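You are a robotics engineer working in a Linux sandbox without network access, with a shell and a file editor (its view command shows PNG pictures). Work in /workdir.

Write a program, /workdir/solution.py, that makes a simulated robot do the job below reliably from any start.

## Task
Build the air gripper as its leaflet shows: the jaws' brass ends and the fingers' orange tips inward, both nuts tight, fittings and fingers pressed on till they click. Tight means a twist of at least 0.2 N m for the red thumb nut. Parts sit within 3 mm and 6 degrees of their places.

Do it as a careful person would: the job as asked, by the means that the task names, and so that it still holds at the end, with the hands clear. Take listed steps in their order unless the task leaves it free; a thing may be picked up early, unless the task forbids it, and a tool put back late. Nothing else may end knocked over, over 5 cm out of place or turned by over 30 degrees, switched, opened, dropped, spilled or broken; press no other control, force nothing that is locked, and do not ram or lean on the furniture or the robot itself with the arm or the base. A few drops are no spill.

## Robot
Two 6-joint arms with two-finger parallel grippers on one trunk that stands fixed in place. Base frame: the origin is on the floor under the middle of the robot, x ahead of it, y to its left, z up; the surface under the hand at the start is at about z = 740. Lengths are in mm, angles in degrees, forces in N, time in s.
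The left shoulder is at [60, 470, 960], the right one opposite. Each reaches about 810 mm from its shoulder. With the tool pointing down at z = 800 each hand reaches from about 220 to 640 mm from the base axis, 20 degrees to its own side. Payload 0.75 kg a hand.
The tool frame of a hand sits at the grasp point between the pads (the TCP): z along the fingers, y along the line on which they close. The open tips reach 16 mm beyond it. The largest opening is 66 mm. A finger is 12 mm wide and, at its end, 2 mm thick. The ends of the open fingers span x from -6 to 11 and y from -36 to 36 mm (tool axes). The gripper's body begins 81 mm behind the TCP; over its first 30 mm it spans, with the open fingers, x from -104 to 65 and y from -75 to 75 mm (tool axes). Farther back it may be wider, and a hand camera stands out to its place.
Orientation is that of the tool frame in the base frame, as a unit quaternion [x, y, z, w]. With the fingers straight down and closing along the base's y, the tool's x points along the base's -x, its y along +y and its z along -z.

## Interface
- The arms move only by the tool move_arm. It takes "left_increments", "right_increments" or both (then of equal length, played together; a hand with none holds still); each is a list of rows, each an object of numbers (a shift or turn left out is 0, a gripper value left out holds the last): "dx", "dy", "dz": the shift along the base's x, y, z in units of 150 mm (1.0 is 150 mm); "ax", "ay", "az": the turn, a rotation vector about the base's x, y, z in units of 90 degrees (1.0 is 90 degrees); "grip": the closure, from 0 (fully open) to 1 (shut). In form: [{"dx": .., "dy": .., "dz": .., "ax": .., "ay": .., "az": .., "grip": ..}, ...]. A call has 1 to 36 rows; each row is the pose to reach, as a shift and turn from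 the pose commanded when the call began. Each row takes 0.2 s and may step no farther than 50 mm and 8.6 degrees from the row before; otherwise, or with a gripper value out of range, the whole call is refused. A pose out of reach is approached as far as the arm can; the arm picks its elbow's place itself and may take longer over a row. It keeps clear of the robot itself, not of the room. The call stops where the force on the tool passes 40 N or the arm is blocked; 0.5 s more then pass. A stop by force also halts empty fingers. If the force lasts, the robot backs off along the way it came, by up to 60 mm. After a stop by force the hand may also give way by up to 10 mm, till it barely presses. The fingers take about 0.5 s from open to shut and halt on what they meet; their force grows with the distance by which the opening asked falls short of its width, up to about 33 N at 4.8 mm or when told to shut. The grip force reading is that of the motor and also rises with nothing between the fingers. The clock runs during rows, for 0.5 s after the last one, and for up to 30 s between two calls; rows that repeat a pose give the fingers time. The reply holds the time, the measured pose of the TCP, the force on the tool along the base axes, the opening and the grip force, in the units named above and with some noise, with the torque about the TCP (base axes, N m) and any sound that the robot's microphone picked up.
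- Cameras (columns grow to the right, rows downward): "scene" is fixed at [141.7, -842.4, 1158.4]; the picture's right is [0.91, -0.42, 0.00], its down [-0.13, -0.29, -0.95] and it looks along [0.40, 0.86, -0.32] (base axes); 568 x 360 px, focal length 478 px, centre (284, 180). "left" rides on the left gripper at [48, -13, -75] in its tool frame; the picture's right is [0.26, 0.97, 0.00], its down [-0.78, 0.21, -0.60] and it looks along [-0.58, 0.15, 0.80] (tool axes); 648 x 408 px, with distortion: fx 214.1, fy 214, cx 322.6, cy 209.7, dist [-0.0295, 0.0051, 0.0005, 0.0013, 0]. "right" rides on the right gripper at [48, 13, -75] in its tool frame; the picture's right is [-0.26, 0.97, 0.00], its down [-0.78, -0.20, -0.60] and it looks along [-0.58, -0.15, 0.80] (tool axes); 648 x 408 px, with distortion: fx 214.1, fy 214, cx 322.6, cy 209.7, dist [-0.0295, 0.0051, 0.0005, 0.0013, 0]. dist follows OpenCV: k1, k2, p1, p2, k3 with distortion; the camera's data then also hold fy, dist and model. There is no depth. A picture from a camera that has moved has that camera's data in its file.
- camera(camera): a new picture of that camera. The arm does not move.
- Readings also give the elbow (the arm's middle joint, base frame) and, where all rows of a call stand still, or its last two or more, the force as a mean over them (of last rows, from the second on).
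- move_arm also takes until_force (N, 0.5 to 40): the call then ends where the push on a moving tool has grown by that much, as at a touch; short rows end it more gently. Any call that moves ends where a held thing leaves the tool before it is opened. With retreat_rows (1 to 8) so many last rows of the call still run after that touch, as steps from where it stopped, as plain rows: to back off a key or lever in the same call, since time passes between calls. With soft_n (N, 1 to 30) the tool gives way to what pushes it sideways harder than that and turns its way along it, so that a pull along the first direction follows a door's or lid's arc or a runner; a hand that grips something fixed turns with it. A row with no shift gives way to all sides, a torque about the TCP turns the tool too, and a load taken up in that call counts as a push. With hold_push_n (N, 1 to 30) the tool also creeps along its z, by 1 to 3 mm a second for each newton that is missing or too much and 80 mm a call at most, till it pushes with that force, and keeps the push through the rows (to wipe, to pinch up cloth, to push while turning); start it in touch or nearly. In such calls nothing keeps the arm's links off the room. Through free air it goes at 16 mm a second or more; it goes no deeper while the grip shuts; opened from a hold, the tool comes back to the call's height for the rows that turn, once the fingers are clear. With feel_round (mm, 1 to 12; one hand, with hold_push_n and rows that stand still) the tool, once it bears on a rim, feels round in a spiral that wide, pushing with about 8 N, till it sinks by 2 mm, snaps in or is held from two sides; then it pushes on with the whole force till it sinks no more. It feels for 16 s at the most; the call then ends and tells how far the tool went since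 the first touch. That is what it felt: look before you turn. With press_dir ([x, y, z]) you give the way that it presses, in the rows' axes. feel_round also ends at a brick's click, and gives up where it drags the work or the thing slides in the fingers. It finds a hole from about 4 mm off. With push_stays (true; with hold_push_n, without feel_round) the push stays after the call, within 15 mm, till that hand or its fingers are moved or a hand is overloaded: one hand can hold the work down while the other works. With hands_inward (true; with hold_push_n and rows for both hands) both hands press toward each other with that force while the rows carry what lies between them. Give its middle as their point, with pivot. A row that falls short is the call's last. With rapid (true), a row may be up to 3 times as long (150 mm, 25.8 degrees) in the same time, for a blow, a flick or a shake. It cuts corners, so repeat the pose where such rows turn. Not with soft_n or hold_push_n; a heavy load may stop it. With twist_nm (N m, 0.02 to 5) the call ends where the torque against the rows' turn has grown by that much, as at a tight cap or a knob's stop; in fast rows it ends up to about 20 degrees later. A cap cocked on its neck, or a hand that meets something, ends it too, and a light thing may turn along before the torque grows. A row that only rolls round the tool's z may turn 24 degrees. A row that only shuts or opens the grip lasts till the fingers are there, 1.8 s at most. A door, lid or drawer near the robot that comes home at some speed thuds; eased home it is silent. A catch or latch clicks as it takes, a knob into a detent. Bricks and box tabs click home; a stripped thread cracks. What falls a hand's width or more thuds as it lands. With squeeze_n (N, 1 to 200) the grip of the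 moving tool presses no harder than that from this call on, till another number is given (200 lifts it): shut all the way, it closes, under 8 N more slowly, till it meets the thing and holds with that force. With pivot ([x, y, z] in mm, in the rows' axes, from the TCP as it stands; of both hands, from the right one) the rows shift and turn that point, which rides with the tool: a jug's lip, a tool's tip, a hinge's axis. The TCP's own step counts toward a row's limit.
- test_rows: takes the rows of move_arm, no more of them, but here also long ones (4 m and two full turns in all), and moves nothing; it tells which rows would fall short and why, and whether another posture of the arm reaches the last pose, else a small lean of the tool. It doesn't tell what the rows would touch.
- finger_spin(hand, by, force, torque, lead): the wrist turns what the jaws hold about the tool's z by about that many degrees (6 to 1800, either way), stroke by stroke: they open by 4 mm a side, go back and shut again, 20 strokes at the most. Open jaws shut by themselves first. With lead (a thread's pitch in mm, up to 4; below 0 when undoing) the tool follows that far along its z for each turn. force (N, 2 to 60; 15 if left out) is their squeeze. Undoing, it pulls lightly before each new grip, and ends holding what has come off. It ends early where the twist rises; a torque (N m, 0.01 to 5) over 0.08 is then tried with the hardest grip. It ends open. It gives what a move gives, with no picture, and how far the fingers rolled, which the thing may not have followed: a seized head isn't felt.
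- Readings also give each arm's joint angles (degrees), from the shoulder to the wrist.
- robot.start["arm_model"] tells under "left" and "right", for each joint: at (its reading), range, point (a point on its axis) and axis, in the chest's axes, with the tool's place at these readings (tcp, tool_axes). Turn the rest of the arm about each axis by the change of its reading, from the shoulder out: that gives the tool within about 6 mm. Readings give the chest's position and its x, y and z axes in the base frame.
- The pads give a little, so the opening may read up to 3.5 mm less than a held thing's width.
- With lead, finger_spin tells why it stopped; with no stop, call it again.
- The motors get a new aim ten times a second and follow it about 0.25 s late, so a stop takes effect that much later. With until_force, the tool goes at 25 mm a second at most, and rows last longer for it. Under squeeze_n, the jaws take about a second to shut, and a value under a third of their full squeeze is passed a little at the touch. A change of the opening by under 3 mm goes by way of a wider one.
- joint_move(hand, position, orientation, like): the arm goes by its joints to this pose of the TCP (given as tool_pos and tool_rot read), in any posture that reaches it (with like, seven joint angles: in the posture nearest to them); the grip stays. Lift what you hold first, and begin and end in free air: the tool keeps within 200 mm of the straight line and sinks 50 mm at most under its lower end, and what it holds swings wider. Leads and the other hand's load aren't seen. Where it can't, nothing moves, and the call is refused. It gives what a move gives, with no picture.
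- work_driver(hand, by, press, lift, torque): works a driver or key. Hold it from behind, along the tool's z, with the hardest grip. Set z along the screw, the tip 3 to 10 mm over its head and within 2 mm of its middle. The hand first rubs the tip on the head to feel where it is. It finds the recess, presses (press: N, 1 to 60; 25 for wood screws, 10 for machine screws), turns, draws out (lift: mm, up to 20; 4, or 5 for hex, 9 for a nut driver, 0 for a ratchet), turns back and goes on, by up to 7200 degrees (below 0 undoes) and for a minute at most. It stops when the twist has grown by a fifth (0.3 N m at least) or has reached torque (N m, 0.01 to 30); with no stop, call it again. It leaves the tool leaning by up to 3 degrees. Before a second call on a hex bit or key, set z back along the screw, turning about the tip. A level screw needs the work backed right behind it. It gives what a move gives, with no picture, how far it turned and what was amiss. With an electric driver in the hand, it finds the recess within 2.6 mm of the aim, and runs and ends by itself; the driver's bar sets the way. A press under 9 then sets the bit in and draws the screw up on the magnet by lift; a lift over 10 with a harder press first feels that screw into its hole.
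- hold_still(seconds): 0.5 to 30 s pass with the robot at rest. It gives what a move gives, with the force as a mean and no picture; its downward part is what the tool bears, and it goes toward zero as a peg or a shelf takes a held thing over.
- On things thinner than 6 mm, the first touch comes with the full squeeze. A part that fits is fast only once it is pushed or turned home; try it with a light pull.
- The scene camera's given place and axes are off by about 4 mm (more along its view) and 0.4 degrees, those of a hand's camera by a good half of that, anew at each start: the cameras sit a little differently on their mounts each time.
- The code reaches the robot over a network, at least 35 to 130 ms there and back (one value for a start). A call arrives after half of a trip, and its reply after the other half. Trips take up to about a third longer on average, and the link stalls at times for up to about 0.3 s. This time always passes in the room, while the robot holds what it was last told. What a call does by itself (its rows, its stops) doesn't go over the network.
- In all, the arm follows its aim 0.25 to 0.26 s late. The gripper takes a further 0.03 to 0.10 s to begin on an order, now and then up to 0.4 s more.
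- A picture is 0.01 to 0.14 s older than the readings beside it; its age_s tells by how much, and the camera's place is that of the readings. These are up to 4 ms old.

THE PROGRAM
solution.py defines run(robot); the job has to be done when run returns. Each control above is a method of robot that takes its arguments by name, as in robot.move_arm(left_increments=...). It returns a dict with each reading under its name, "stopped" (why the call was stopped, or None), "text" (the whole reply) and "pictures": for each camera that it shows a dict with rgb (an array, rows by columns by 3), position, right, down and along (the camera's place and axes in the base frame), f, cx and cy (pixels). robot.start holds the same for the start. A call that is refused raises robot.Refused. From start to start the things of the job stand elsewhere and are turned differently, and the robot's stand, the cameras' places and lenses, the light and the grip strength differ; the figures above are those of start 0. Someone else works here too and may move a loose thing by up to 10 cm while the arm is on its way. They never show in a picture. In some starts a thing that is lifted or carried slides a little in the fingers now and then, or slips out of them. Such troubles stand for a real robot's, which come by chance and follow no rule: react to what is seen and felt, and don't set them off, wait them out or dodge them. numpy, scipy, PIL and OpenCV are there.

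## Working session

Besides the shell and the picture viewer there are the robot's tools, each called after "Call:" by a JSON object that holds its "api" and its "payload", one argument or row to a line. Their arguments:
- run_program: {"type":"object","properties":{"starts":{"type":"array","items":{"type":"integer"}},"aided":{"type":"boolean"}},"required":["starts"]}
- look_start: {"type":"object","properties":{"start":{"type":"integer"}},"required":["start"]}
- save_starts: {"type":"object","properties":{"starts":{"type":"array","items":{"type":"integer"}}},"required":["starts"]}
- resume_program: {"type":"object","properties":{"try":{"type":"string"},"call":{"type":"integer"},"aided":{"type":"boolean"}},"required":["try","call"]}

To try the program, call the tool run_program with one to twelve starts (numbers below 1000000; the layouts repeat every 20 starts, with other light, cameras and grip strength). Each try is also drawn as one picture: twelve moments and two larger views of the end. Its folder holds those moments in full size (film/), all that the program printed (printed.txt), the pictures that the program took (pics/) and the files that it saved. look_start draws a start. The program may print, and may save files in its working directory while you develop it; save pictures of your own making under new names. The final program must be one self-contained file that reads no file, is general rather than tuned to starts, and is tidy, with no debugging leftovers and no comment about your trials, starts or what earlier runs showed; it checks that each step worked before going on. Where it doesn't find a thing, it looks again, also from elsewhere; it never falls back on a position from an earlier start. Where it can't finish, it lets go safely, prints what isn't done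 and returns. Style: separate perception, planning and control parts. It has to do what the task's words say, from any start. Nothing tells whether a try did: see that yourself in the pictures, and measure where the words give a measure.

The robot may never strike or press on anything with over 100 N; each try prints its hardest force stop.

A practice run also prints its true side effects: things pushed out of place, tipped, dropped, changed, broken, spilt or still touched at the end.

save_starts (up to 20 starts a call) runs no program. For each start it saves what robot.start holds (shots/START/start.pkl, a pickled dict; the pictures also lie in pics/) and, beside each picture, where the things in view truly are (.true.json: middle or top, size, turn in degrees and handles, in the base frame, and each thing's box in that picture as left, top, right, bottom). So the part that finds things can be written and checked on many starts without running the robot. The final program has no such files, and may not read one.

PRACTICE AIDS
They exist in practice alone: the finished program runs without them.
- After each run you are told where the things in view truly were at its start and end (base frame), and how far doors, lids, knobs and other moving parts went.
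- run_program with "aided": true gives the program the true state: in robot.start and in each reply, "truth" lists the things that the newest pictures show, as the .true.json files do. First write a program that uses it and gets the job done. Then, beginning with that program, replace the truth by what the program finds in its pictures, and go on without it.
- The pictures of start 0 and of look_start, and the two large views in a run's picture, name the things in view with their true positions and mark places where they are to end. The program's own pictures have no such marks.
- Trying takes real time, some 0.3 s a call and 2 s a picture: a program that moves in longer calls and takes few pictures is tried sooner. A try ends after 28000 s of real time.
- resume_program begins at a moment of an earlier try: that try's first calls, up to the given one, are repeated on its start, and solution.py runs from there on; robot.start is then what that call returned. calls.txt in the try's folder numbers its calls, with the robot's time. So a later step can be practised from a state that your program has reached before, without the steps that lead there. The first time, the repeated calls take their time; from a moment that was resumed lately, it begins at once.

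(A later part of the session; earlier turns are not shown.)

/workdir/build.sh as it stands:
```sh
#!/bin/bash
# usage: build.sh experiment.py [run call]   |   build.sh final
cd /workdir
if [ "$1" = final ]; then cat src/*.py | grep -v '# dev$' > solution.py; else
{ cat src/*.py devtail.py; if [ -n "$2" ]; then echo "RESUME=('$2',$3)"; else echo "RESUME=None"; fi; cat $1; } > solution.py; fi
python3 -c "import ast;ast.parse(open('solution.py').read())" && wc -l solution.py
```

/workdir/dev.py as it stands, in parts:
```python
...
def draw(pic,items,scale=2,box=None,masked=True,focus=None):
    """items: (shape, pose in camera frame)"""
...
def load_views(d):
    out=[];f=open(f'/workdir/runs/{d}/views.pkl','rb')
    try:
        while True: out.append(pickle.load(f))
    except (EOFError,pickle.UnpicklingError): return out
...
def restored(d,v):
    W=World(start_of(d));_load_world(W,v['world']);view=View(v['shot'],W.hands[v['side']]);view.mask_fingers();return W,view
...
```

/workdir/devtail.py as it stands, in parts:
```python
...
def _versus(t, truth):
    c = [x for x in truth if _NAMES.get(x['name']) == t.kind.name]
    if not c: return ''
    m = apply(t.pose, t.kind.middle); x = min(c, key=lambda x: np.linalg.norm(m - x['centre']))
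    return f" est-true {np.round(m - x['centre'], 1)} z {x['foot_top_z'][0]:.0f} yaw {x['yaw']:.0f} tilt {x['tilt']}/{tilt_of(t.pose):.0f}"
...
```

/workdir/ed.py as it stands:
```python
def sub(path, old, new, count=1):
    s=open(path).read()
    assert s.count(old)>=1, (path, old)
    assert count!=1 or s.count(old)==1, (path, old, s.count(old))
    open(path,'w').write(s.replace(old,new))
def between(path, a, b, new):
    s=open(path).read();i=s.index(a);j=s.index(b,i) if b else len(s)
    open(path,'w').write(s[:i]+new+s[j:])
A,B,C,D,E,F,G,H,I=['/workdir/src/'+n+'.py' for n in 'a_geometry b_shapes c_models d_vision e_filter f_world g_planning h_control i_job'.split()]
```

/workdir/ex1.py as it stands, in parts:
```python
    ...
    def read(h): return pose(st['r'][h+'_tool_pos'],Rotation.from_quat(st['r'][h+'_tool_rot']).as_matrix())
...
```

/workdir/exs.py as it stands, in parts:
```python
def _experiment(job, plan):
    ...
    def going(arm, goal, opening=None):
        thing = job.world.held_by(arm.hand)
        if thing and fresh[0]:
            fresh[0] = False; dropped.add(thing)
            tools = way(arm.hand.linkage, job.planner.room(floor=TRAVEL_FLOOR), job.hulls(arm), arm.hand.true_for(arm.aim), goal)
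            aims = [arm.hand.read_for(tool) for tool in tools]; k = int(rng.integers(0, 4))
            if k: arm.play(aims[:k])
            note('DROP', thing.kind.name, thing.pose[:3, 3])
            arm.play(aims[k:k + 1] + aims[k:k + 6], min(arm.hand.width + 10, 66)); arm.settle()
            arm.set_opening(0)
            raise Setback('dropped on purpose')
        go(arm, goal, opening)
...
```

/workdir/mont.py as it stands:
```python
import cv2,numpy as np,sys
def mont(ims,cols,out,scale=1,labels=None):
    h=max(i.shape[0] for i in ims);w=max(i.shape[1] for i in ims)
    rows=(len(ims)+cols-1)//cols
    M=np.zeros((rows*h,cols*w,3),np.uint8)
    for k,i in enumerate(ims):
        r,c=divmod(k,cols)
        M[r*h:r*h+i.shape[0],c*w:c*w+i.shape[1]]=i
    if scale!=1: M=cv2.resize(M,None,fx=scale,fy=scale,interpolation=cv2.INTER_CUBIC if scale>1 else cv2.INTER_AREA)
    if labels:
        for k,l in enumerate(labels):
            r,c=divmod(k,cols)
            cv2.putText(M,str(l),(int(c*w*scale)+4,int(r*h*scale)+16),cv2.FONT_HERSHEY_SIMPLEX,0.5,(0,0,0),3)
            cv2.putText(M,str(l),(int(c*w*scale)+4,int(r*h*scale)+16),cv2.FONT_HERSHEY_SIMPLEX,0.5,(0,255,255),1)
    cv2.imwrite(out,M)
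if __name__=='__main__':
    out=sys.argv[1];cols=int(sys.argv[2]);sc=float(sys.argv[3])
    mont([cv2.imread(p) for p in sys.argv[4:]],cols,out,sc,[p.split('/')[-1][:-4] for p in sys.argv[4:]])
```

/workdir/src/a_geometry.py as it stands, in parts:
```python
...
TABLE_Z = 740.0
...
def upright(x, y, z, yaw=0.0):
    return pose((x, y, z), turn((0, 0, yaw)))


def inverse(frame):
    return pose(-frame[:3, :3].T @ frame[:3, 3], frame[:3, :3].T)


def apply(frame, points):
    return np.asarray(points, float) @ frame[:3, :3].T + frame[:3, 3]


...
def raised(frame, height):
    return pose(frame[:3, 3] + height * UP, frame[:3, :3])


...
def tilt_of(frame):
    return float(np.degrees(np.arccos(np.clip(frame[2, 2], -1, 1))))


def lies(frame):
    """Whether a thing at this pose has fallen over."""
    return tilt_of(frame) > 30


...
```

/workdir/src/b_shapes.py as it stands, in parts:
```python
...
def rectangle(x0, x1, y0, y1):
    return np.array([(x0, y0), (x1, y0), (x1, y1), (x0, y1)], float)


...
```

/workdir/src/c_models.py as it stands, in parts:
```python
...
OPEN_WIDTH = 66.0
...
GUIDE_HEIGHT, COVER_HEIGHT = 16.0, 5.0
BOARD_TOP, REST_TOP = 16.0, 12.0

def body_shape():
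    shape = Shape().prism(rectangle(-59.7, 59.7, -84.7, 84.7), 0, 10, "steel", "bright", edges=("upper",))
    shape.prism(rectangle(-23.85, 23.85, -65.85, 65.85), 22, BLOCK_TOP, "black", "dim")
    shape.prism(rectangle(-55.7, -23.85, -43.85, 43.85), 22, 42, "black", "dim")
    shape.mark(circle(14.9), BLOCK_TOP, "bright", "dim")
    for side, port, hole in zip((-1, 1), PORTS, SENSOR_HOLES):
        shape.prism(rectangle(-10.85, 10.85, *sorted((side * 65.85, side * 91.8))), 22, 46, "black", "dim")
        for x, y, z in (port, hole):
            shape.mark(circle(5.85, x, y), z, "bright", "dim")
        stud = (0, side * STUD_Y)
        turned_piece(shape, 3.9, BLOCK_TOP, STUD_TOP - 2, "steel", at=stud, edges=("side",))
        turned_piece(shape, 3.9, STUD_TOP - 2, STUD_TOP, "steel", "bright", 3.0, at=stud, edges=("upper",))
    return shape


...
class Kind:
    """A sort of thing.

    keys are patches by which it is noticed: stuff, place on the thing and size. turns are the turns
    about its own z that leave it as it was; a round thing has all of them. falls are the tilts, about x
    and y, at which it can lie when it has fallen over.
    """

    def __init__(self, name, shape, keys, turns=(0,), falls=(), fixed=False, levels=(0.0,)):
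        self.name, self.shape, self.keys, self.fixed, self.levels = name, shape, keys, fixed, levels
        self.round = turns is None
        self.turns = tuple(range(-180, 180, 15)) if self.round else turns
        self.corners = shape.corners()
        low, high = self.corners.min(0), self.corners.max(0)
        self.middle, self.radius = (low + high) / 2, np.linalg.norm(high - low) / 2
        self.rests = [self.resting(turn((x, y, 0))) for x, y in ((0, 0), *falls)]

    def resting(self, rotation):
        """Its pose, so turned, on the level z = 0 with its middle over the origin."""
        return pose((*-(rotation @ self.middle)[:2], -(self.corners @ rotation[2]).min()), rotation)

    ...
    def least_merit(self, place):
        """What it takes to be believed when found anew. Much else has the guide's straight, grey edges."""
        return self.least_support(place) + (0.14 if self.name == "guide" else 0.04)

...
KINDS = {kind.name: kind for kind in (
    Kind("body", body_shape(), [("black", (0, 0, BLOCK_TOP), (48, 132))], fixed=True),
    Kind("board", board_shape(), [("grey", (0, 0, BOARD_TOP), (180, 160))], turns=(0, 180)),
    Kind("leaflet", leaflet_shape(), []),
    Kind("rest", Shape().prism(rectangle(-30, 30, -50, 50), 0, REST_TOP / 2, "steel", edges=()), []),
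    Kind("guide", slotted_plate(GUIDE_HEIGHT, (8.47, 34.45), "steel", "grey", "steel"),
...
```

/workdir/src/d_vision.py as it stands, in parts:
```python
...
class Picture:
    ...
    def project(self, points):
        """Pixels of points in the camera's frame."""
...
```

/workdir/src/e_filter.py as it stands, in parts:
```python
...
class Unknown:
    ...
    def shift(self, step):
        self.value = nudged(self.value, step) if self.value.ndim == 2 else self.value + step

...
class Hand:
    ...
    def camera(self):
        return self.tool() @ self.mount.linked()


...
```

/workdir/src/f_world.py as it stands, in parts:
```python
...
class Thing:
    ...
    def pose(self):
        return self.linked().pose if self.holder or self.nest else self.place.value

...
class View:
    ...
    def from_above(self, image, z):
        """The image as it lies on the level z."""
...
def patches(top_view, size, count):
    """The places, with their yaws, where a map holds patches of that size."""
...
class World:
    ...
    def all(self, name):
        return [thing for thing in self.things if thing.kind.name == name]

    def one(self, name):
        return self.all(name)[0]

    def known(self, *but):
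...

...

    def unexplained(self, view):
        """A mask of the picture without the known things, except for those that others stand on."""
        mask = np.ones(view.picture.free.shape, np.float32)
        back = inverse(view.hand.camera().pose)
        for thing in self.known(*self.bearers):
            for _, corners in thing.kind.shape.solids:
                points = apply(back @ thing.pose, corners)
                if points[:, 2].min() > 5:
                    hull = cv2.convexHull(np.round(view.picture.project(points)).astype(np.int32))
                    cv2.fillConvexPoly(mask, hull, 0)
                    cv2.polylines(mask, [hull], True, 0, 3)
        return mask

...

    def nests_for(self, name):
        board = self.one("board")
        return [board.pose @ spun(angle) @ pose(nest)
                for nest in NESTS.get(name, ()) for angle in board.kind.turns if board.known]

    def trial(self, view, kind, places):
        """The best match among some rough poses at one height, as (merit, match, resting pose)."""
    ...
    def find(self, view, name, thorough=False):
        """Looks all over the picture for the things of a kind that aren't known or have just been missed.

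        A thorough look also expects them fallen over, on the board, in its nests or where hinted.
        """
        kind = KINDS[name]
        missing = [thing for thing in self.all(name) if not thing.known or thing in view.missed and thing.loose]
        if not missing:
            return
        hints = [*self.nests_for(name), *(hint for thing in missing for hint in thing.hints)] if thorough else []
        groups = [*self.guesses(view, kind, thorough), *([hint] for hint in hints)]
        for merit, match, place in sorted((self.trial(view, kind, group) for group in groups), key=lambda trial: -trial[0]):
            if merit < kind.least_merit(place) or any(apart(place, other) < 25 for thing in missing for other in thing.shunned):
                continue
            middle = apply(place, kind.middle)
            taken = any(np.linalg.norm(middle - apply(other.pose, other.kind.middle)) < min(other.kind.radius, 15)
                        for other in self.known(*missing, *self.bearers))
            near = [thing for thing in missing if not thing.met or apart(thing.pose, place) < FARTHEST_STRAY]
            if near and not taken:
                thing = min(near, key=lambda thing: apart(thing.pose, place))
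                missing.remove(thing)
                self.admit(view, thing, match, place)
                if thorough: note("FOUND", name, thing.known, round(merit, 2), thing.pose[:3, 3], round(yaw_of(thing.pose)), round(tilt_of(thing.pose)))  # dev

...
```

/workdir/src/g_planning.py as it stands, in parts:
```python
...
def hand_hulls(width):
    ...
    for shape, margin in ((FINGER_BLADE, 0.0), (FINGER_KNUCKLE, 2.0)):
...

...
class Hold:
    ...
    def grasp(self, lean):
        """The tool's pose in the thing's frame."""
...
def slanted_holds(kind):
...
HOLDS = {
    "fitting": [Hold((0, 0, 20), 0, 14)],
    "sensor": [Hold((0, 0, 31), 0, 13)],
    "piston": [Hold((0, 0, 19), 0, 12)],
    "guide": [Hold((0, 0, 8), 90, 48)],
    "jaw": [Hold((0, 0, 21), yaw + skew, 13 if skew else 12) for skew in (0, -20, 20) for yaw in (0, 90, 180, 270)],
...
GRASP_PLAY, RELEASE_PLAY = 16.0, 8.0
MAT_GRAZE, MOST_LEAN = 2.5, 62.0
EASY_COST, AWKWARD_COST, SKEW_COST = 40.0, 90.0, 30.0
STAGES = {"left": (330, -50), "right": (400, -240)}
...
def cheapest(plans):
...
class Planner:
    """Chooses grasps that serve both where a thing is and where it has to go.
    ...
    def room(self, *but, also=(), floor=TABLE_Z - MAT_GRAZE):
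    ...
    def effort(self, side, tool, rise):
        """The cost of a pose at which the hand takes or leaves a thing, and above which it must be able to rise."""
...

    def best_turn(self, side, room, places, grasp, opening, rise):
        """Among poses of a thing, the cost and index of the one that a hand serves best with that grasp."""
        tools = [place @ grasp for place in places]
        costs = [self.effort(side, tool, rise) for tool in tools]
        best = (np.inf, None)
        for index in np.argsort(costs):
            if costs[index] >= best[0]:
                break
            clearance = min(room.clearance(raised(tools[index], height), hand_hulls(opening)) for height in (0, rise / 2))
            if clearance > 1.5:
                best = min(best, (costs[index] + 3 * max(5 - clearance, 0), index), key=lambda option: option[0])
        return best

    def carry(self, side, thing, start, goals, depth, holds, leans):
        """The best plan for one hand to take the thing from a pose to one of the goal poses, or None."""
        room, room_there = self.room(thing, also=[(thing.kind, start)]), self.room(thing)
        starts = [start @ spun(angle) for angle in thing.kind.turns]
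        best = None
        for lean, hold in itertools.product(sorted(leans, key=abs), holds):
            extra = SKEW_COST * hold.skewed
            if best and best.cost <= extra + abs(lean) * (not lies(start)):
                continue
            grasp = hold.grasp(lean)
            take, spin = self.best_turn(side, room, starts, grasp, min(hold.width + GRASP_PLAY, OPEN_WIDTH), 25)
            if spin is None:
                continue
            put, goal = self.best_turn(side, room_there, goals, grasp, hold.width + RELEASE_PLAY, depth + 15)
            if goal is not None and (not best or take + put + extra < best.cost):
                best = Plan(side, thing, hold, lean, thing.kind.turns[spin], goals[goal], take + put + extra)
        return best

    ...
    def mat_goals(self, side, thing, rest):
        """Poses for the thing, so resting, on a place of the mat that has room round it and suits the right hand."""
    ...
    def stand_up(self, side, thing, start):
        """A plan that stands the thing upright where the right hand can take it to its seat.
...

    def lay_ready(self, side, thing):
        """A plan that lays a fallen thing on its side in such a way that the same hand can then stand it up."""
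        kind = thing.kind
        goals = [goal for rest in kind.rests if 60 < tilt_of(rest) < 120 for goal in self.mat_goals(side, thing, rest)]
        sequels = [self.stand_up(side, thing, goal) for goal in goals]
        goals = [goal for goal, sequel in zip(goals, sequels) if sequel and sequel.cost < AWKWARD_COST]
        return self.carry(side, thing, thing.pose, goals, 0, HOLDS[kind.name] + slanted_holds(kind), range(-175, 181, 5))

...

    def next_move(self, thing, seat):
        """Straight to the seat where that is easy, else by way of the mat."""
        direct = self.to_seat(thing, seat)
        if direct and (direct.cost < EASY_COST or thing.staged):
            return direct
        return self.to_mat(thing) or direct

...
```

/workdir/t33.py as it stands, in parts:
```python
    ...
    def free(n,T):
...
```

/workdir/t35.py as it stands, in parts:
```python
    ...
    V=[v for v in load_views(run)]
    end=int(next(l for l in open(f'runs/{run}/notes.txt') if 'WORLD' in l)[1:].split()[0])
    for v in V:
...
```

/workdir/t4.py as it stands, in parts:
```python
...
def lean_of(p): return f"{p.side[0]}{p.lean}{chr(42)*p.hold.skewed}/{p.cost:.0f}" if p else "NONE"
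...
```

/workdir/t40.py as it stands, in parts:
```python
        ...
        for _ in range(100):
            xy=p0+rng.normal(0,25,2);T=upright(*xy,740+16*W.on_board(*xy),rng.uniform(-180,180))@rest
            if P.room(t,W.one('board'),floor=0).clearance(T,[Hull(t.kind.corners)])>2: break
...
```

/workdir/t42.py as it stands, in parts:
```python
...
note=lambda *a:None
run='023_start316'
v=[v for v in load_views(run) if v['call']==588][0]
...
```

View /workdir/v/a.png

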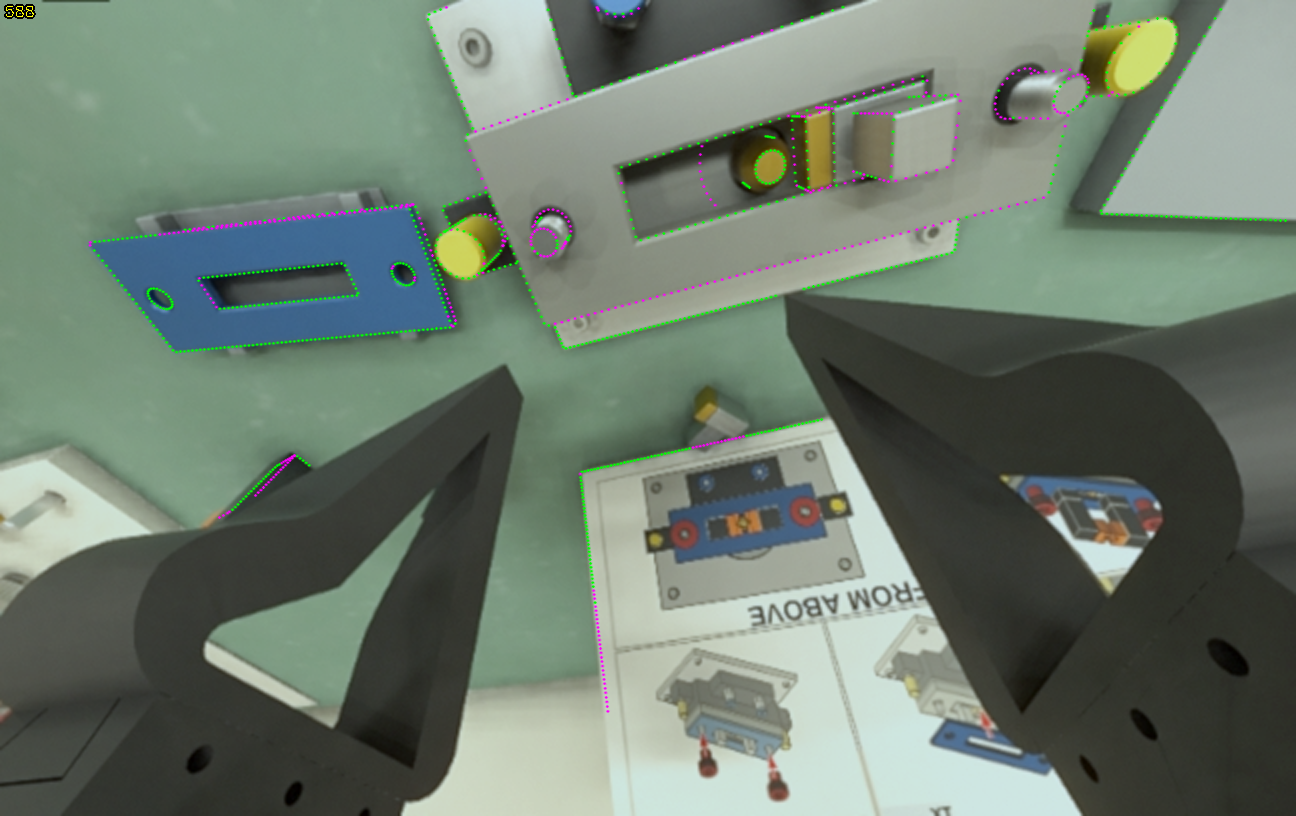

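```bash
cd /workdir; python3 - <<'E'
from ed import *
sub(C,"BOARD_TOP, REST_TOP = 16.0, 12.0","PLATE_TOP, BOARD_TOP, REST_TOP = 10.0, 16.0, 12.0")
sub(C,"rectangle(-59.7, 59.7, -84.7, 84.7), 0, 10,","rectangle(-59.7, 59.7, -84.7, 84.7), 0, PLATE_TOP,")
between(F,"    def unexplained(self, view):","    def nests_for(self, name):",'''    def unexplained(self, view, small):
        """A mask of the picture without the known things, except for what a large or a small thing may rest on."""
        mask = np.ones(view.picture.free.shape, np.float32)
        back = inverse(view.hand.camera().pose)
        for thing in self.known(*self.bearers):
            for _, corners in thing.kind.shape.solids[small and thing.kind.fixed:]:
                points = apply(back @ thing.pose, corners)
                if points[:, 2].min() > 5:
                    hull = cv2.convexHull(np.round(view.picture.project(points)).astype(np.int32))
                    cv2.fillConvexPoly(mask, hull, 0)
                    cv2.polylines(mask, [hull], True, 0, 3)
        return mask

    def level_under(self, point):
        """How high over the mat a small thing rests if its middle is there: on the board, the body's plate or the mat."""
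        for bearer in self.one("board"), self.one("body"):
            *extent, top = bearer.kind.shape.solids[0][1].max(0)
            if bearer.known and (np.abs(apply(inverse(bearer.pose), point)[:2]) - 4 < extent).all():
                return top
        return 0.0

    def guesses(self, view, kind, thorough):
        """Groups of poses, one group for each patch of the picture that might belong to such a thing."""
        small = len(kind.rests) > 1
        mask = self.unexplained(view, small)
        levels = kind.levels + (PLATE_TOP, BOARD_TOP) * small if thorough else kind.levels[:1]
        for rest, level, (stuff, spot, size) in itertools.product(kind.rests if thorough else kind.rests[:1], levels, kind.keys):
            spot = apply(rest, spot)
            height = TABLE_Z + level + spot[2]
            top_view = view.from_above(view.picture.stuff(stuff) * mask, height)
            for x, y, yaw in patches(top_view, size, 5 if small else 3):
                if small:
                    yaws = [0] if kind.round and abs(rest[2, 2]) > 0.9 else range(0, 360, 20)
                else:
                    yaws = [yaw, yaw + 180][:3 - len(kind.turns)]
                places = [upright(x, y, height, yaw) @ pose(-spot) @ rest for yaw in yaws]
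                places = [place for place in places if not small or self.level_under(apply(place, kind.middle)) == level]
                if places:
                    yield places

''')
sub(G,"EASY_COST, AWKWARD_COST, SKEW_COST = 40.0, 90.0, 30.0","CLEAR, TIGHT = 1.5, -4.0\nEASY_COST, AWKWARD_COST, SKEW_COST = 40.0, 90.0, 30.0")
between(G,"    def best_turn(self","    def carry(self",'''    def best_turn(self, side, room, places, grasp, opening, rise, least=CLEAR):
        """Among poses of a thing, the cost and index of the one that a hand serves best with that grasp.

        A pose at which the hand may brush against something costs so much that it is a last resort.
        """
        tools = [place @ grasp for place in places]
        costs = [self.effort(side, tool, rise) for tool in tools]
        best = (np.inf, None)
        for index in np.argsort(costs):
            if costs[index] >= best[0]:
                break
            clearance = min(room.clearance(raised(tools[index], height), hand_hulls(opening)) for height in (0, rise / 2))
            if clearance > least:
                cost = costs[index] + 3 * max(5 - clearance, 0) + (clearance < CLEAR) * (150 - 20 * clearance)
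                best = min(best, (cost, index), key=lambda option: option[0])
        return best

''')
sub(G,'''min(hold.width + GRASP_PLAY, OPEN_WIDTH), 25)
            if spin is None:''','''min(hold.width + GRASP_PLAY, OPEN_WIDTH), 25, TIGHT)
            if spin is None or best and take + extra > best.cost:''')
between(G,"    def lay_ready(self","    def next_move(self",'''    def shift(self, side, thing, goals):
        """A plan that takes a fallen thing, in any way that it can be pinched, to one of the goals."""
        holds = HOLDS[thing.kind.name] + slanted_holds(thing.kind)
        return self.carry(side, thing, thing.pose, goals, 0, holds, range(-175, 181, 5))

    def lay_ready(self, side, thing):
        """A plan that lays a fallen thing on its side in such a way that the same hand can then stand it up."""
        goals = [goal for rest in thing.kind.rests if 60 < tilt_of(rest) < 120 for goal in self.mat_goals(side, thing, rest)]
        sequels = [self.stand_up(side, thing, goal) for goal in goals]
        return self.shift(side, thing, [goal for goal, sequel in zip(goals, sequels) if sequel and sequel.cost < AWKWARD_COST])

    def fetch(self, side, thing):
        """A plan that only brings a fallen thing into the open, unless it is there."""
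        goals = [] if thing.staged else self.mat_goals(side, thing, thing.kind.resting(thing.pose[:3, :3]))
        return self.shift(side, thing, goals)

    def to_mat(self, thing):
        """Stands the thing on the mat; if it has fallen and that is awkward, prepares for it."""
        plan = cheapest(self.stand_up(side, thing, thing.pose) for side in STAGES)
        if lies(thing.pose) and not (plan and thing.staged):
            for prepare, side in itertools.product((self.lay_ready, self.fetch), ("right", "left")):
                if not plan or plan.cost > AWKWARD_COST:
                    plan = cheapest([plan, prepare(side, thing)])
        return plan

''')
E
grep -n "on_board" -r src t*.py | head; sed -i 's/16\*W.on_board(\*xy)/W.level_under((*xy,0))/' t40.py
cat > t43.py <<'E'
from dev import *
from t4 import lean_of
def case(run,call,name):
    v=[v for v in load_views(run) if v['call']==call][0]
    W,view=restored(run,v);t0=time.time()
    for t in W.all(name):
        if t.pose[2,3]<1: t.place.value=raised(t.pose,740)
    unknown=[t for t in W.all(name) if not t.known];W.find(view,name,thorough=True);print('find',round(time.time()-t0))
    for t in unknown:
        if not t.known: print('none');continue
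        print(_versus(t,v['truth']));P=Planner(W);t.staged=False
        for _ in range(4):
            t0=time.time();p=P.to_mat(t);print('  ',lean_of(p),p and round(tilt_of(p.goal)),round(time.time()-t0),'s')
            if not p or not lies(p.goal): break
            t.place.value=p.goal;t.staged=True
case('023_start304',38,'fitting');case('023_start309',646,'nut');case('023_start316',588,'jaw')
E
python3 t43.py
```

```text
t40.py:9:            xy=p0+rng.normal(0,25,2);T=upright(*xy,740+16*W.on_board(*xy),rng.uniform(-180,180))@rest
   note: FOUND fitting True 0.42 [354.7 -12.7 763.1] -150 90
find 3Traceback (most recent call last):
  File "/workdir/t43.py", line 16, in <module>
    case('023_start304',38,'fitting');case('023_start309',646,'nut');case('023_start316',588,'jaw')
    ~~~~^^^^^^^^^^^^^^^^^^^^^^^^^^^^^
  File "/workdir/t43.py", line 11, in case
    print(_versus(t,v['truth']));P=Planner(W);t.staged=False
          ^^^^^^^
NameError: name '_versus' is not defined. Did you mean: 'versus'?
```

```bash
cd /workdir; sed -i 's/^from dev import \*/from dev import *\nfrom dev import _versus/' t43.py; python3 t43.py
```

```text
   note: FOUND fitting True 0.42 [354.7 -12.7 763.1] -150 90
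find 3
 est-true [ 1.1 -0.4  0.2] z 754 yaw 146 tilt 91/90
   r90/8 90 17 s
   r50/74 0 1 s
   note: FOUND nut True 0.46 [490.3 -16.3 766.6] -178 179
find 2
 est-true [-4.5 -1.3  0.2] z 740 yaw -115 tilt 180/179
   l-155/35 179 43 s
   r140/75 90 27 s
   r-45/71 0 1 s
   note: FOUND jaw True 0.43 [ 631.6 -136.5  748.2] -40 95
find 27
 est-true [-7.3 -1.7 -1.1] z 738 yaw 42 tilt 96/95
   r-150/261 95 42 s
   r180/17 93 31 s
   r60/81 0 1 s
```

```bash
cd /workdir; grep -n -E "DROP|FOUND|PLAN|LOST|NEW PLACE" runs/023_start316/notes.txt | cut -c1-130 | awk -F'[][ ]' '$2>=200 && $2<=545' | head -60; python3 vw.py 023_start316 1.15 0 273 455
```

```text
202:[200 534s]    ?? NEW PLACE yellow sensor [658.0, 259.0, 747.0] yaw 38.0 tilt 90 [739.0, 754.0]
203:[201 535s]    ?? NEW PLACE yellow sensor [700.0, 292.0, 747.0] yaw -142.0 tilt 90 [738.0, 755.0]
206:[201 535s] LOST sensor [372.4  -0.1 833.7]
220:[231 607s]    ?? NEW PLACE locating dowel [648.0, -537.0, 761.0] yaw -90.0 tilt 0 [744.0, 778.0]
223:[234 611s] PLAN sensor left lean 5  yaw 149 (array([330., -50.]), 0) 6
230:[243 628s] DROP sensor [470.8 184.  779. ]
233:[245 631s] LOST sensor [392.8  62.4 832.7]
235:[249 637s] FOUND sensor True 0.58 [470.1 182.7 743.4] -16 0
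236:[249 637s] PLAN sensor left lean 5  yaw 134 (array([330., -50.]), 0) 6
246:[260 661s] LOST sensor [332.2 -50.7  -0. ]
248:[263 669s] FOUND sensor True 0.57 [332.  -49.6 740. ] 0 0
249:[263 669s] LOST sensor [372.4  -0.1 833.7]
254:[273 694s] FOUND jaw True 0.49 [ 405.3 -169.   759.4] -173 117
266:[297 784s] PLAN sensor right lean 20  yaw -120 seat 33
292:[318 815s] LOST sensor [372.4  -0.1 833.7]
308:[352 952s] LOST sensor [372.4  -0.1 833.7]
310:[355 961s] FOUND sensor True 0.46 [703.5 269.7 745.3] 123 87
311:[355 961s] PLAN sensor left lean -50  yaw 122 (array([330., -50.]), 0) 66
321:[366 989s] LOST sensor [334.9 -44.1  -0. ]
323:[369 1000s] FOUND sensor True 0.6 [336.5 -43.4 740. ] 0 0
324:[369 1000s] PLAN sensor right lean 0  yaw -120 seat 2
348:[391 1077s] LOST jaw [ 404.9 -168.9  759.4]
355:[397 1124s] FOUND jaw True 0.36 [ 407.6 -204.8  756. ] -171 89
356:[397 1124s] PLAN piston left lean 15  yaw 149 (array([330., -50.]), 0) 24
362:[405 1167s] DROP piston [567.9  99.9 787.9]
365:[407 1170s] LOST piston [411.7  -1.3 817.9]
367:[411 1176s] FOUND piston True 0.51 [567.7  99.7 755.1] -16 0
368:[411 1176s] PLAN piston left lean 15  yaw 134 (array([330., -50.]), 0) 24
369:[412 1183s]    ?? NEW PLACE gripper piston [491.0, 119.0, 773.0] yaw 77.0 tilt 0 [756.0, 791.0]
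372:[413 1183s] LOST piston [567.6 100.  755.1]
376:[419 1195s] FOUND piston True 0.51 [485.6 116.5 756. ] 0 0
377:[419 1195s] PLAN piston left lean 5  yaw 135 (array([330., -50.]), 0) 7
387:[430 1219s] LOST piston [331.5 -48.5  -0. ]
389:[433 1227s] FOUND piston True 0.65 [332.4 -47.4 740. ] 0 0
390:[433 1227s] PLAN piston right lean 4  yaw -135 seat 13
415:[453 1258s] PLAN guide right lean 0  yaw -83 seat 13
416:[455 1265s] FOUND jaw True 0.36 [ 404.1 -170.7  759. ] -167 116
422:[460 1286s] FOUND jaw True 0.34 [ 389.1 -216.7  755.6] -49 89
426:[461 1305s] DROP guide [ 410.4 -200.7  772.4]
429:[463 1308s] LOST guide [ 508.5 -128.7  867.8]
432:[471 1368s] LOST jaw [ 389.  -216.8  755.6]
434:[471 1368s] FOUND guide True 0.51 [ 410.4 -200.7  739.8] 7 0
441:[483 1490s] FOUND jaw False 0.38 [ 409.8 -233.1  756. ] 8 90
443:[485 1509s] FOUND jaw True 0.4 [ 404.3 -171.   756. ] -172 90
444:[485 1509s] PLAN guide right lean 0  yaw 97 seat 19
453:[492 1554s] DROP guide [ 410.1 -201.5  758.9]
456:[494 1559s] LOST guide [ 420.5 -193.2  862.8]
458:[498 1565s] FOUND guide True 0.61 [ 410.6 -201.2  740. ] 7 0
459:[498 1565s] PLAN guide right lean 8  yaw -83 seat 19
460:[500 1591s] LOST jaw [ 404.3 -170.9  756. ]
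496:[539 1770s] FOUND jaw True 0.35 [ 614.4 -143.5  756. ] -33 93
497:[539 1770s] PLAN jaw right lean 12  yaw 119 seat 22
```

View /workdir/v/a.png

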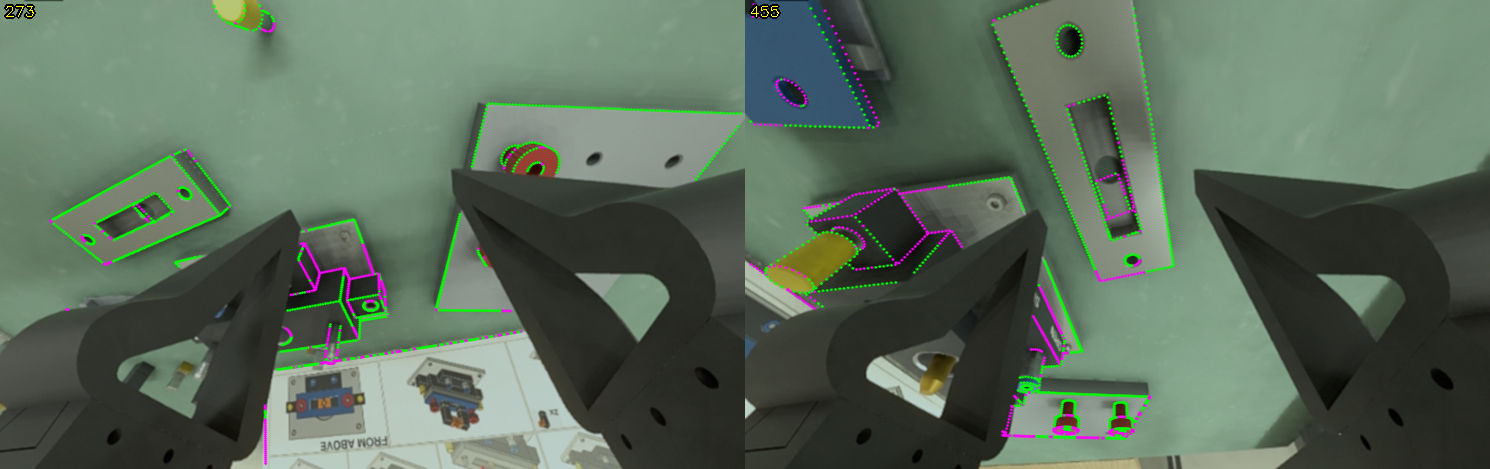

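```bash
cd /workdir; python3 - <<'E'
from ed import *
between(F,"        for thing in self.known(*self.bearers):\n            for _, corners in thing.kind.shape.solids[small","    def level_under(",'''        for thing in self.known(*self.bearers):
            pieces = [corners for _, corners in thing.kind.shape.solids[small:]] if thing.kind.fixed else [thing.kind.corners]
            for corners in pieces:
                points = apply(back @ thing.pose, corners)
                if points[:, 2].min() > 5:
                    hull = cv2.convexHull(np.round(view.picture.project(points)).astype(np.int32))
                    cv2.fillConvexPoly(mask, hull, 0)
                    cv2.polylines(mask, [hull], True, 0, 3)
        return mask

''')
E
cat > t44.py <<'E'
"""ghosts: thorough trials in views where all things are known"""
from dev import *
import dev
dev.note=note=lambda *a:None
rng=np.random.default_rng(int(sys.argv[1]));runs=[r[5:] for r in sorted(glob.glob('runs/022_*'))];t0=time.time();out=[];n=0
while time.time()-t0<float(sys.argv[2]):
    run=runs[rng.integers(len(runs))];V=load_views(run)
    for v in [V[i] for i in rng.integers(4,len(V),4)]:
        W,view=restored(run,v)
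        if not all(t.known and t.pose[2,3]>700 for t in W.things) or any(t.holder for t in W.things): continue
        n+=1
        for name in ('jaw','finger','nut','sensor','fitting','piston'):
            kind=KINDS[name];best=None
            for g in W.guesses(view,kind,True):
                merit,match,place=W.trial(view,kind,g);middle=apply(place,kind.middle)
                taken=any(np.linalg.norm(middle-apply(o.pose,o.kind.middle))<min(o.kind.radius,15) for o in W.known(*W.bearers))
                if not taken and merit>=kind.least_merit(place) and (not best or merit>best[0]): best=(merit,match,place)
            if best:
                merit,match,place=best;print(run,v['call'],name,round(merit,2),'exp',round(match.expected),place[:3,3].round(),round(tilt_of(place)),flush=True)
                im=draw(view.picture,[(kind.shape,match.pose)],3,36,masked=False,focus=apply(match.pose,kind.middle));out.append((im,f'{name} {merit:.2f}'))
print(n,'views');pickle.dump(out,open(f'v/ghost{sys.argv[1]}.pkl','wb'))
E
export OMP_NUM_THREADS=1; python3 t44.py 1 420 > v/g1.txt & python3 t44.py 2 420 > v/g2.txt; wait; cat v/g1.txt v/g2.txt | head -90
```

```text
022_start224 171 jaw 0.37 exp 54 [ 474. -167.  769.] 117
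14 views
022_start235 534 jaw 0.37 exp 47 [ 543. -219.  756.] 90
022_start219 393 jaw 0.38 exp 51 [477. -72. 769.] 117
16 views
```

```bash
cd /workdir; cat v/g1.txt v/g2.txt; python3 - <<'E'
import pickle
from mont import mont
out=pickle.load(open('v/ghost1.pkl','rb'))+pickle.load(open('v/ghost2.pkl','rb'))
mont([o[0] for o in out],len(out),'v/a.png',labels=[o[1] for o in out])
E
diff -rq src old/src_023
```

```text
022_start224 171 jaw 0.37 exp 54 [ 474. -167.  769.] 117
14 views
022_start235 534 jaw 0.37 exp 47 [ 543. -219.  756.] 90
022_start219 393 jaw 0.38 exp 51 [477. -72. 769.] 117
16 views
Files src/c_models.py and old/src_023/c_models.py differ
Files src/f_world.py and old/src_023/f_world.py differ
Files src/g_planning.py and old/src_023/g_planning.py differ
Files src/i_job.py and old/src_023/i_job.py differ
```

View /workdir/v/a.png

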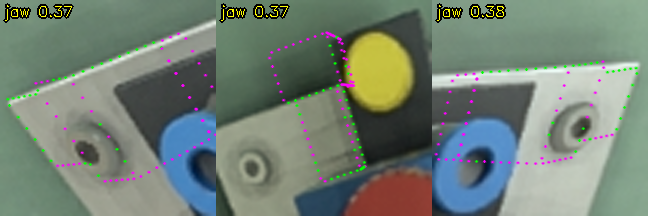

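```bash
cd /workdir; python3 - <<'E'
from ed import *
between(F,"        levels = kind.levels + (PLATE_TOP, BOARD_TOP)","            spot = apply(rest, spot)",'''        cases = [(kind.rests[0], kind.levels[0], key) for key in kind.keys]
        if thorough:
            cases += list(itertools.product(kind.rests, kind.levels + (PLATE_TOP, BOARD_TOP) * small, kind.keys[:1]))[1:]
        for rest, level, (stuff, spot, size) in cases:
''')
sub(C,'''    keys are patches by which it is noticed: stuff, place on the thing and size. turns are the turns
    about its own z that leave it as it was; a round thing has all of them. falls are the tilts, about x
    and y, at which it can lie when it has fallen over.''','''    keys are patches by which it is noticed: stuff, place on the thing and size; the first is the most
    telling. turns are the turns about its own z that leave it as it was; a round thing has all of them.
    falls are the tilts, about x and y, at which it can lie when it has fallen over.''')
sub(C,"        self.round = turns is None\n","        self.round, self.small = turns is None, bool(falls)\n")
sub(F,"        small = len(kind.rests) > 1\n        mask = self.unexplained(view, small)\n","        mask = self.unexplained(view, kind.small)\n")
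sub(F,"(PLATE_TOP, BOARD_TOP) * small,","(PLATE_TOP, BOARD_TOP) * kind.small,")
between(F,"            for x, y, yaw in patches(top_view, size, 5","    def nests_for(",'''            for x, y, yaw in patches(top_view, size, 5 if kind.small else 3):
                if kind.small:
                    yaws = [0] if kind.round and abs(rest[2, 2]) > 0.9 else range(0, 360, 20)
                else:
                    yaws = [yaw, yaw + 180][:3 - len(kind.turns)]
                places = [upright(x, y, height, yaw) @ pose(-spot) @ rest for yaw in yaws]
                if kind.small:
                    places = [place for place in places if self.level_under(apply(place, kind.middle)) == level]
                if places:
                    yield places

''')
sub(F,'''                        for other in self.known(*missing, *self.bearers))
            near =''','''                        for other in self.known(*missing, *self.bearers) if kind.small or not other.seat)
            near =''')
E
cat > t45.py <<'E'
"""replays every FOUND of a lying thing in the given runs"""
from dev import *
from dev import _versus
import re,dev
note=lambda *a:None
for run in sys.argv[2:]:
    calls={}
    for l in open(f'runs/{run}/notes.txt'):
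        m=re.match(r'\[(\d+) \d+s\] FOUND (\w+) True (\S+) (\[.*\]) (\S+) (\S+)',l)
        if m and int(m[6])>30 and re.match(sys.argv[1],m[2]): calls[int(m[1])]=m
    if not calls: continue
    for v in load_views(run):
        if v['call'] in calls:
            m=calls[v['call']];W,view=restored(run,v)
            for t in W.things:
                if t.known and t.pose[2,3]<1 and t.kind.small: t.place.value=raised(t.pose,740)
            un=[t for t in W.all(m[2]) if not t.known];t0=time.time();W.find(view,m[2],True)
            print(run,v['call'],m[2],'was',m[3],m[4],m[6],'now',[(t.pose[:3,3].round(),round(tilt_of(t.pose)),round(float(t.support),2),_versus(t,v['truth'])[:28]) for t in un if t.known],round(time.time()-t0),flush=True)
E
export OMP_NUM_THREADS=1; python3 t45.py jaw 021_start203 022_start203 023_start316 023_start304 > v/g1.txt & python3 t45.py jaw 023_start301 023_start307 023_start309 023_start312 016_start32 > v/g2.txt; wait; cat v/g1.txt v/g2.txt | cut -c1-200
```

```text
   note: FOUND jaw True 0.45 [ 631.3 -112.7  748.2] 137 92
021_start203 29 jaw was 0.45 [ 631.3 -112.7  748.2] 92 now [(array([ 631., -113.,  748.]), 92, 0.47, '')] 11
   note: FOUND jaw True 0.45 [ 630.8 -113.   748.3] 140 92
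021_start203 254 jaw was 0.47 [ 631.3 -112.8  747.2] 91 now [(array([ 631., -113.,  748.]), 92, 0.48, '')] 7
   note: FOUND jaw True 0.41 [638.6 -83.8 748.5] 51 92
022_start203 25 jaw was 0.41 [638.6 -83.8 748.5] 92 now [(array([639., -84., 749.]), 92, 0.44, '')] 6
   note: FOUND jaw True 0.42 [638.4 -84.5 748.3] 32 92
022_start203 232 jaw was 0.43 [638.9 -84.5 747.5] 91 now [(array([638., -85., 748.]), 92, 0.45, '')] 6
022_start203 250 jaw was 0.35 [ 732.8 -303.   756. ] 90 now [] 7
023_start316 273 jaw was 0.49 [ 405.3 -169.   759.4] 117 now [] 0
023_start316 397 jaw was 0.36 [ 407.6 -204.8  756. ] 89 now [] 4
023_start316 455 jaw was 0.36 [ 404.1 -170.7  759. ] 116 now [] 0
023_start316 460 jaw was 0.34 [ 389.1 -216.7  755.6] 89 now [] 0
023_start316 485 jaw was 0.4 [ 404.3 -171.   756. ] 90 now [] 2
   note: FOUND jaw True 0.35 [ 614.4 -143.5  756. ] -33 93
023_start316 539 jaw was 0.35 [ 614.4 -143.5  756. ] 93 now [(array([ 614., -143.,  756.]), 93, 0.4, ' est-true [-4.3  1.1 -2.8] z')] 7
   note: FOUND jaw True 0.44 [ 631.7 -136.5  748.4] -40 95
023_start316 586 jaw was 0.44 [ 631.7 -136.5  748.4] 95 now [(array([ 632., -137.,  748.]), 95, 0.47, ' est-true [-7.3 -1.8 -0.9] z')] 7
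   note: FOUND jaw True 0.43 [ 631.6 -136.5  748.2] -40 95
023_start316 588 jaw was 0.44 [ 631.8 -136.4  748.1] 96 now [(array([ 632., -136.,  748.]), 95, 0.46, ' est-true [-7.3 -1.7 -1.1] z')] 7
023_start316 608 jaw was 0.38 [ 807.3 -220.3  759.2] 117 now [] 1
023_start304 425 jaw was 0.36 [303.   23.6 759.2] 119 now [] 1
   note: FOUND jaw True 0.54 [ 411.6 -252.8  748.4] 63 91
016_start32 21 jaw was 0.54 [ 411.6 -252.8  748.4] 91 now [(array([ 412., -253.,  748.]), 91, 0.56, ' est-true [-1.8 -2.3  0.3] z')] 15
   note: FOUND jaw True 0.65 [ 229.4 -326.   750.4] -43 100
016_start32 82 jaw was 0.65 [ 229.4 -326.   750.4] 100 now [(array([ 229., -326.,  750.]), 100, 0.69, ' est-true [-3.2 -2.5 -1.2] z')] 16
   note: FOUND jaw True 0.37 [ 230.  -326.5  751.1] -44 98
016_start32 91 jaw was 0.39 [ 230.6 -326.4  750.6] 101 now [(array([ 230., -327.,  751.]), 98, 0.41, ' est-true [-2.7 -2.8 -0.2] z')] 12
   note: FOUND jaw True 0.6 [ 265.  -340.4  748.7] 51 94
016_start32 102 jaw was 0.6 [ 265.  -340.4  748.7] 94 now [(array([ 265., -340.,  749.]), 94, 0.62, ' est-true [-2.6 -3.  -0.5] z')] 11
```

```bash
cd /workdir; python3 - <<'E'
from ed import *
sub(F,'''    def unexplained(self, view, small):
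        """A mask of the picture without the known things, except for what a large or a small thing may rest on."""''','''    def unexplained(self, view, stuff):
        """A mask of the picture without the known things, except for those that something of that stuff may rest on."""''')
sub(F,'''            pieces = [corners for _, corners in thing.kind.shape.solids[small:]] if thing.kind.fixed else [thing.kind.corners]
            for corners in pieces:
''','''            plate, *blocks = (corners for _, corners in thing.kind.shape.solids)
            for corners in blocks + [plate] * (stuff == "grey") if thing.kind.fixed else [thing.kind.corners]:
''')
sub(F,"        mask = self.unexplained(view, kind.small)\n","")
sub(F,"view.picture.stuff(stuff) * mask, height)","view.picture.stuff(stuff) * self.unexplained(view, stuff), height)")
E
sed -i 's/k = int(rng.integers(0, 4))/k = int(min(rng.integers(1, 8), len(aims) - 3))/; s/aims\[k:k + 6\]/aims[k:k + 2]/' exs.py; grep -n "k = int\|aims\[k" exs.py
python3 t43.py 2>&1 | grep -v "^   r\|^   l" ; ./build.sh exs.py; sed -i '/print(f"Trying again/d; /print(f"Starting over/d' solution.py; python3 -c "import ast;ast.parse(open('solution.py').read())"
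```

```text
11:            aims = [arm.hand.read_for(tool) for tool in tools]; k = int(min(rng.integers(1, 8), len(aims) - 3))
14:            arm.play(aims[k:k + 1] + aims[k:k + 2], min(arm.hand.width + 10, 66)); arm.settle()
   note: FOUND fitting True 0.42 [354.7 -12.7 763.1] -150 90
find 3
 est-true [ 1.1 -0.4  0.2] z 754 yaw 146 tilt 91/90
   note: FOUND nut True 0.46 [490.3 -16.3 766.6] -178 179
find 2
 est-true [-4.5 -1.3  0.2] z 740 yaw -115 tilt 180/179
   note: FOUND jaw True 0.43 [ 631.6 -136.5  748.2] -40 95
find 8
 est-true [-7.3 -1.7 -1.1] z 738 yaw 42 tilt 96/95
2429 solution.py
```

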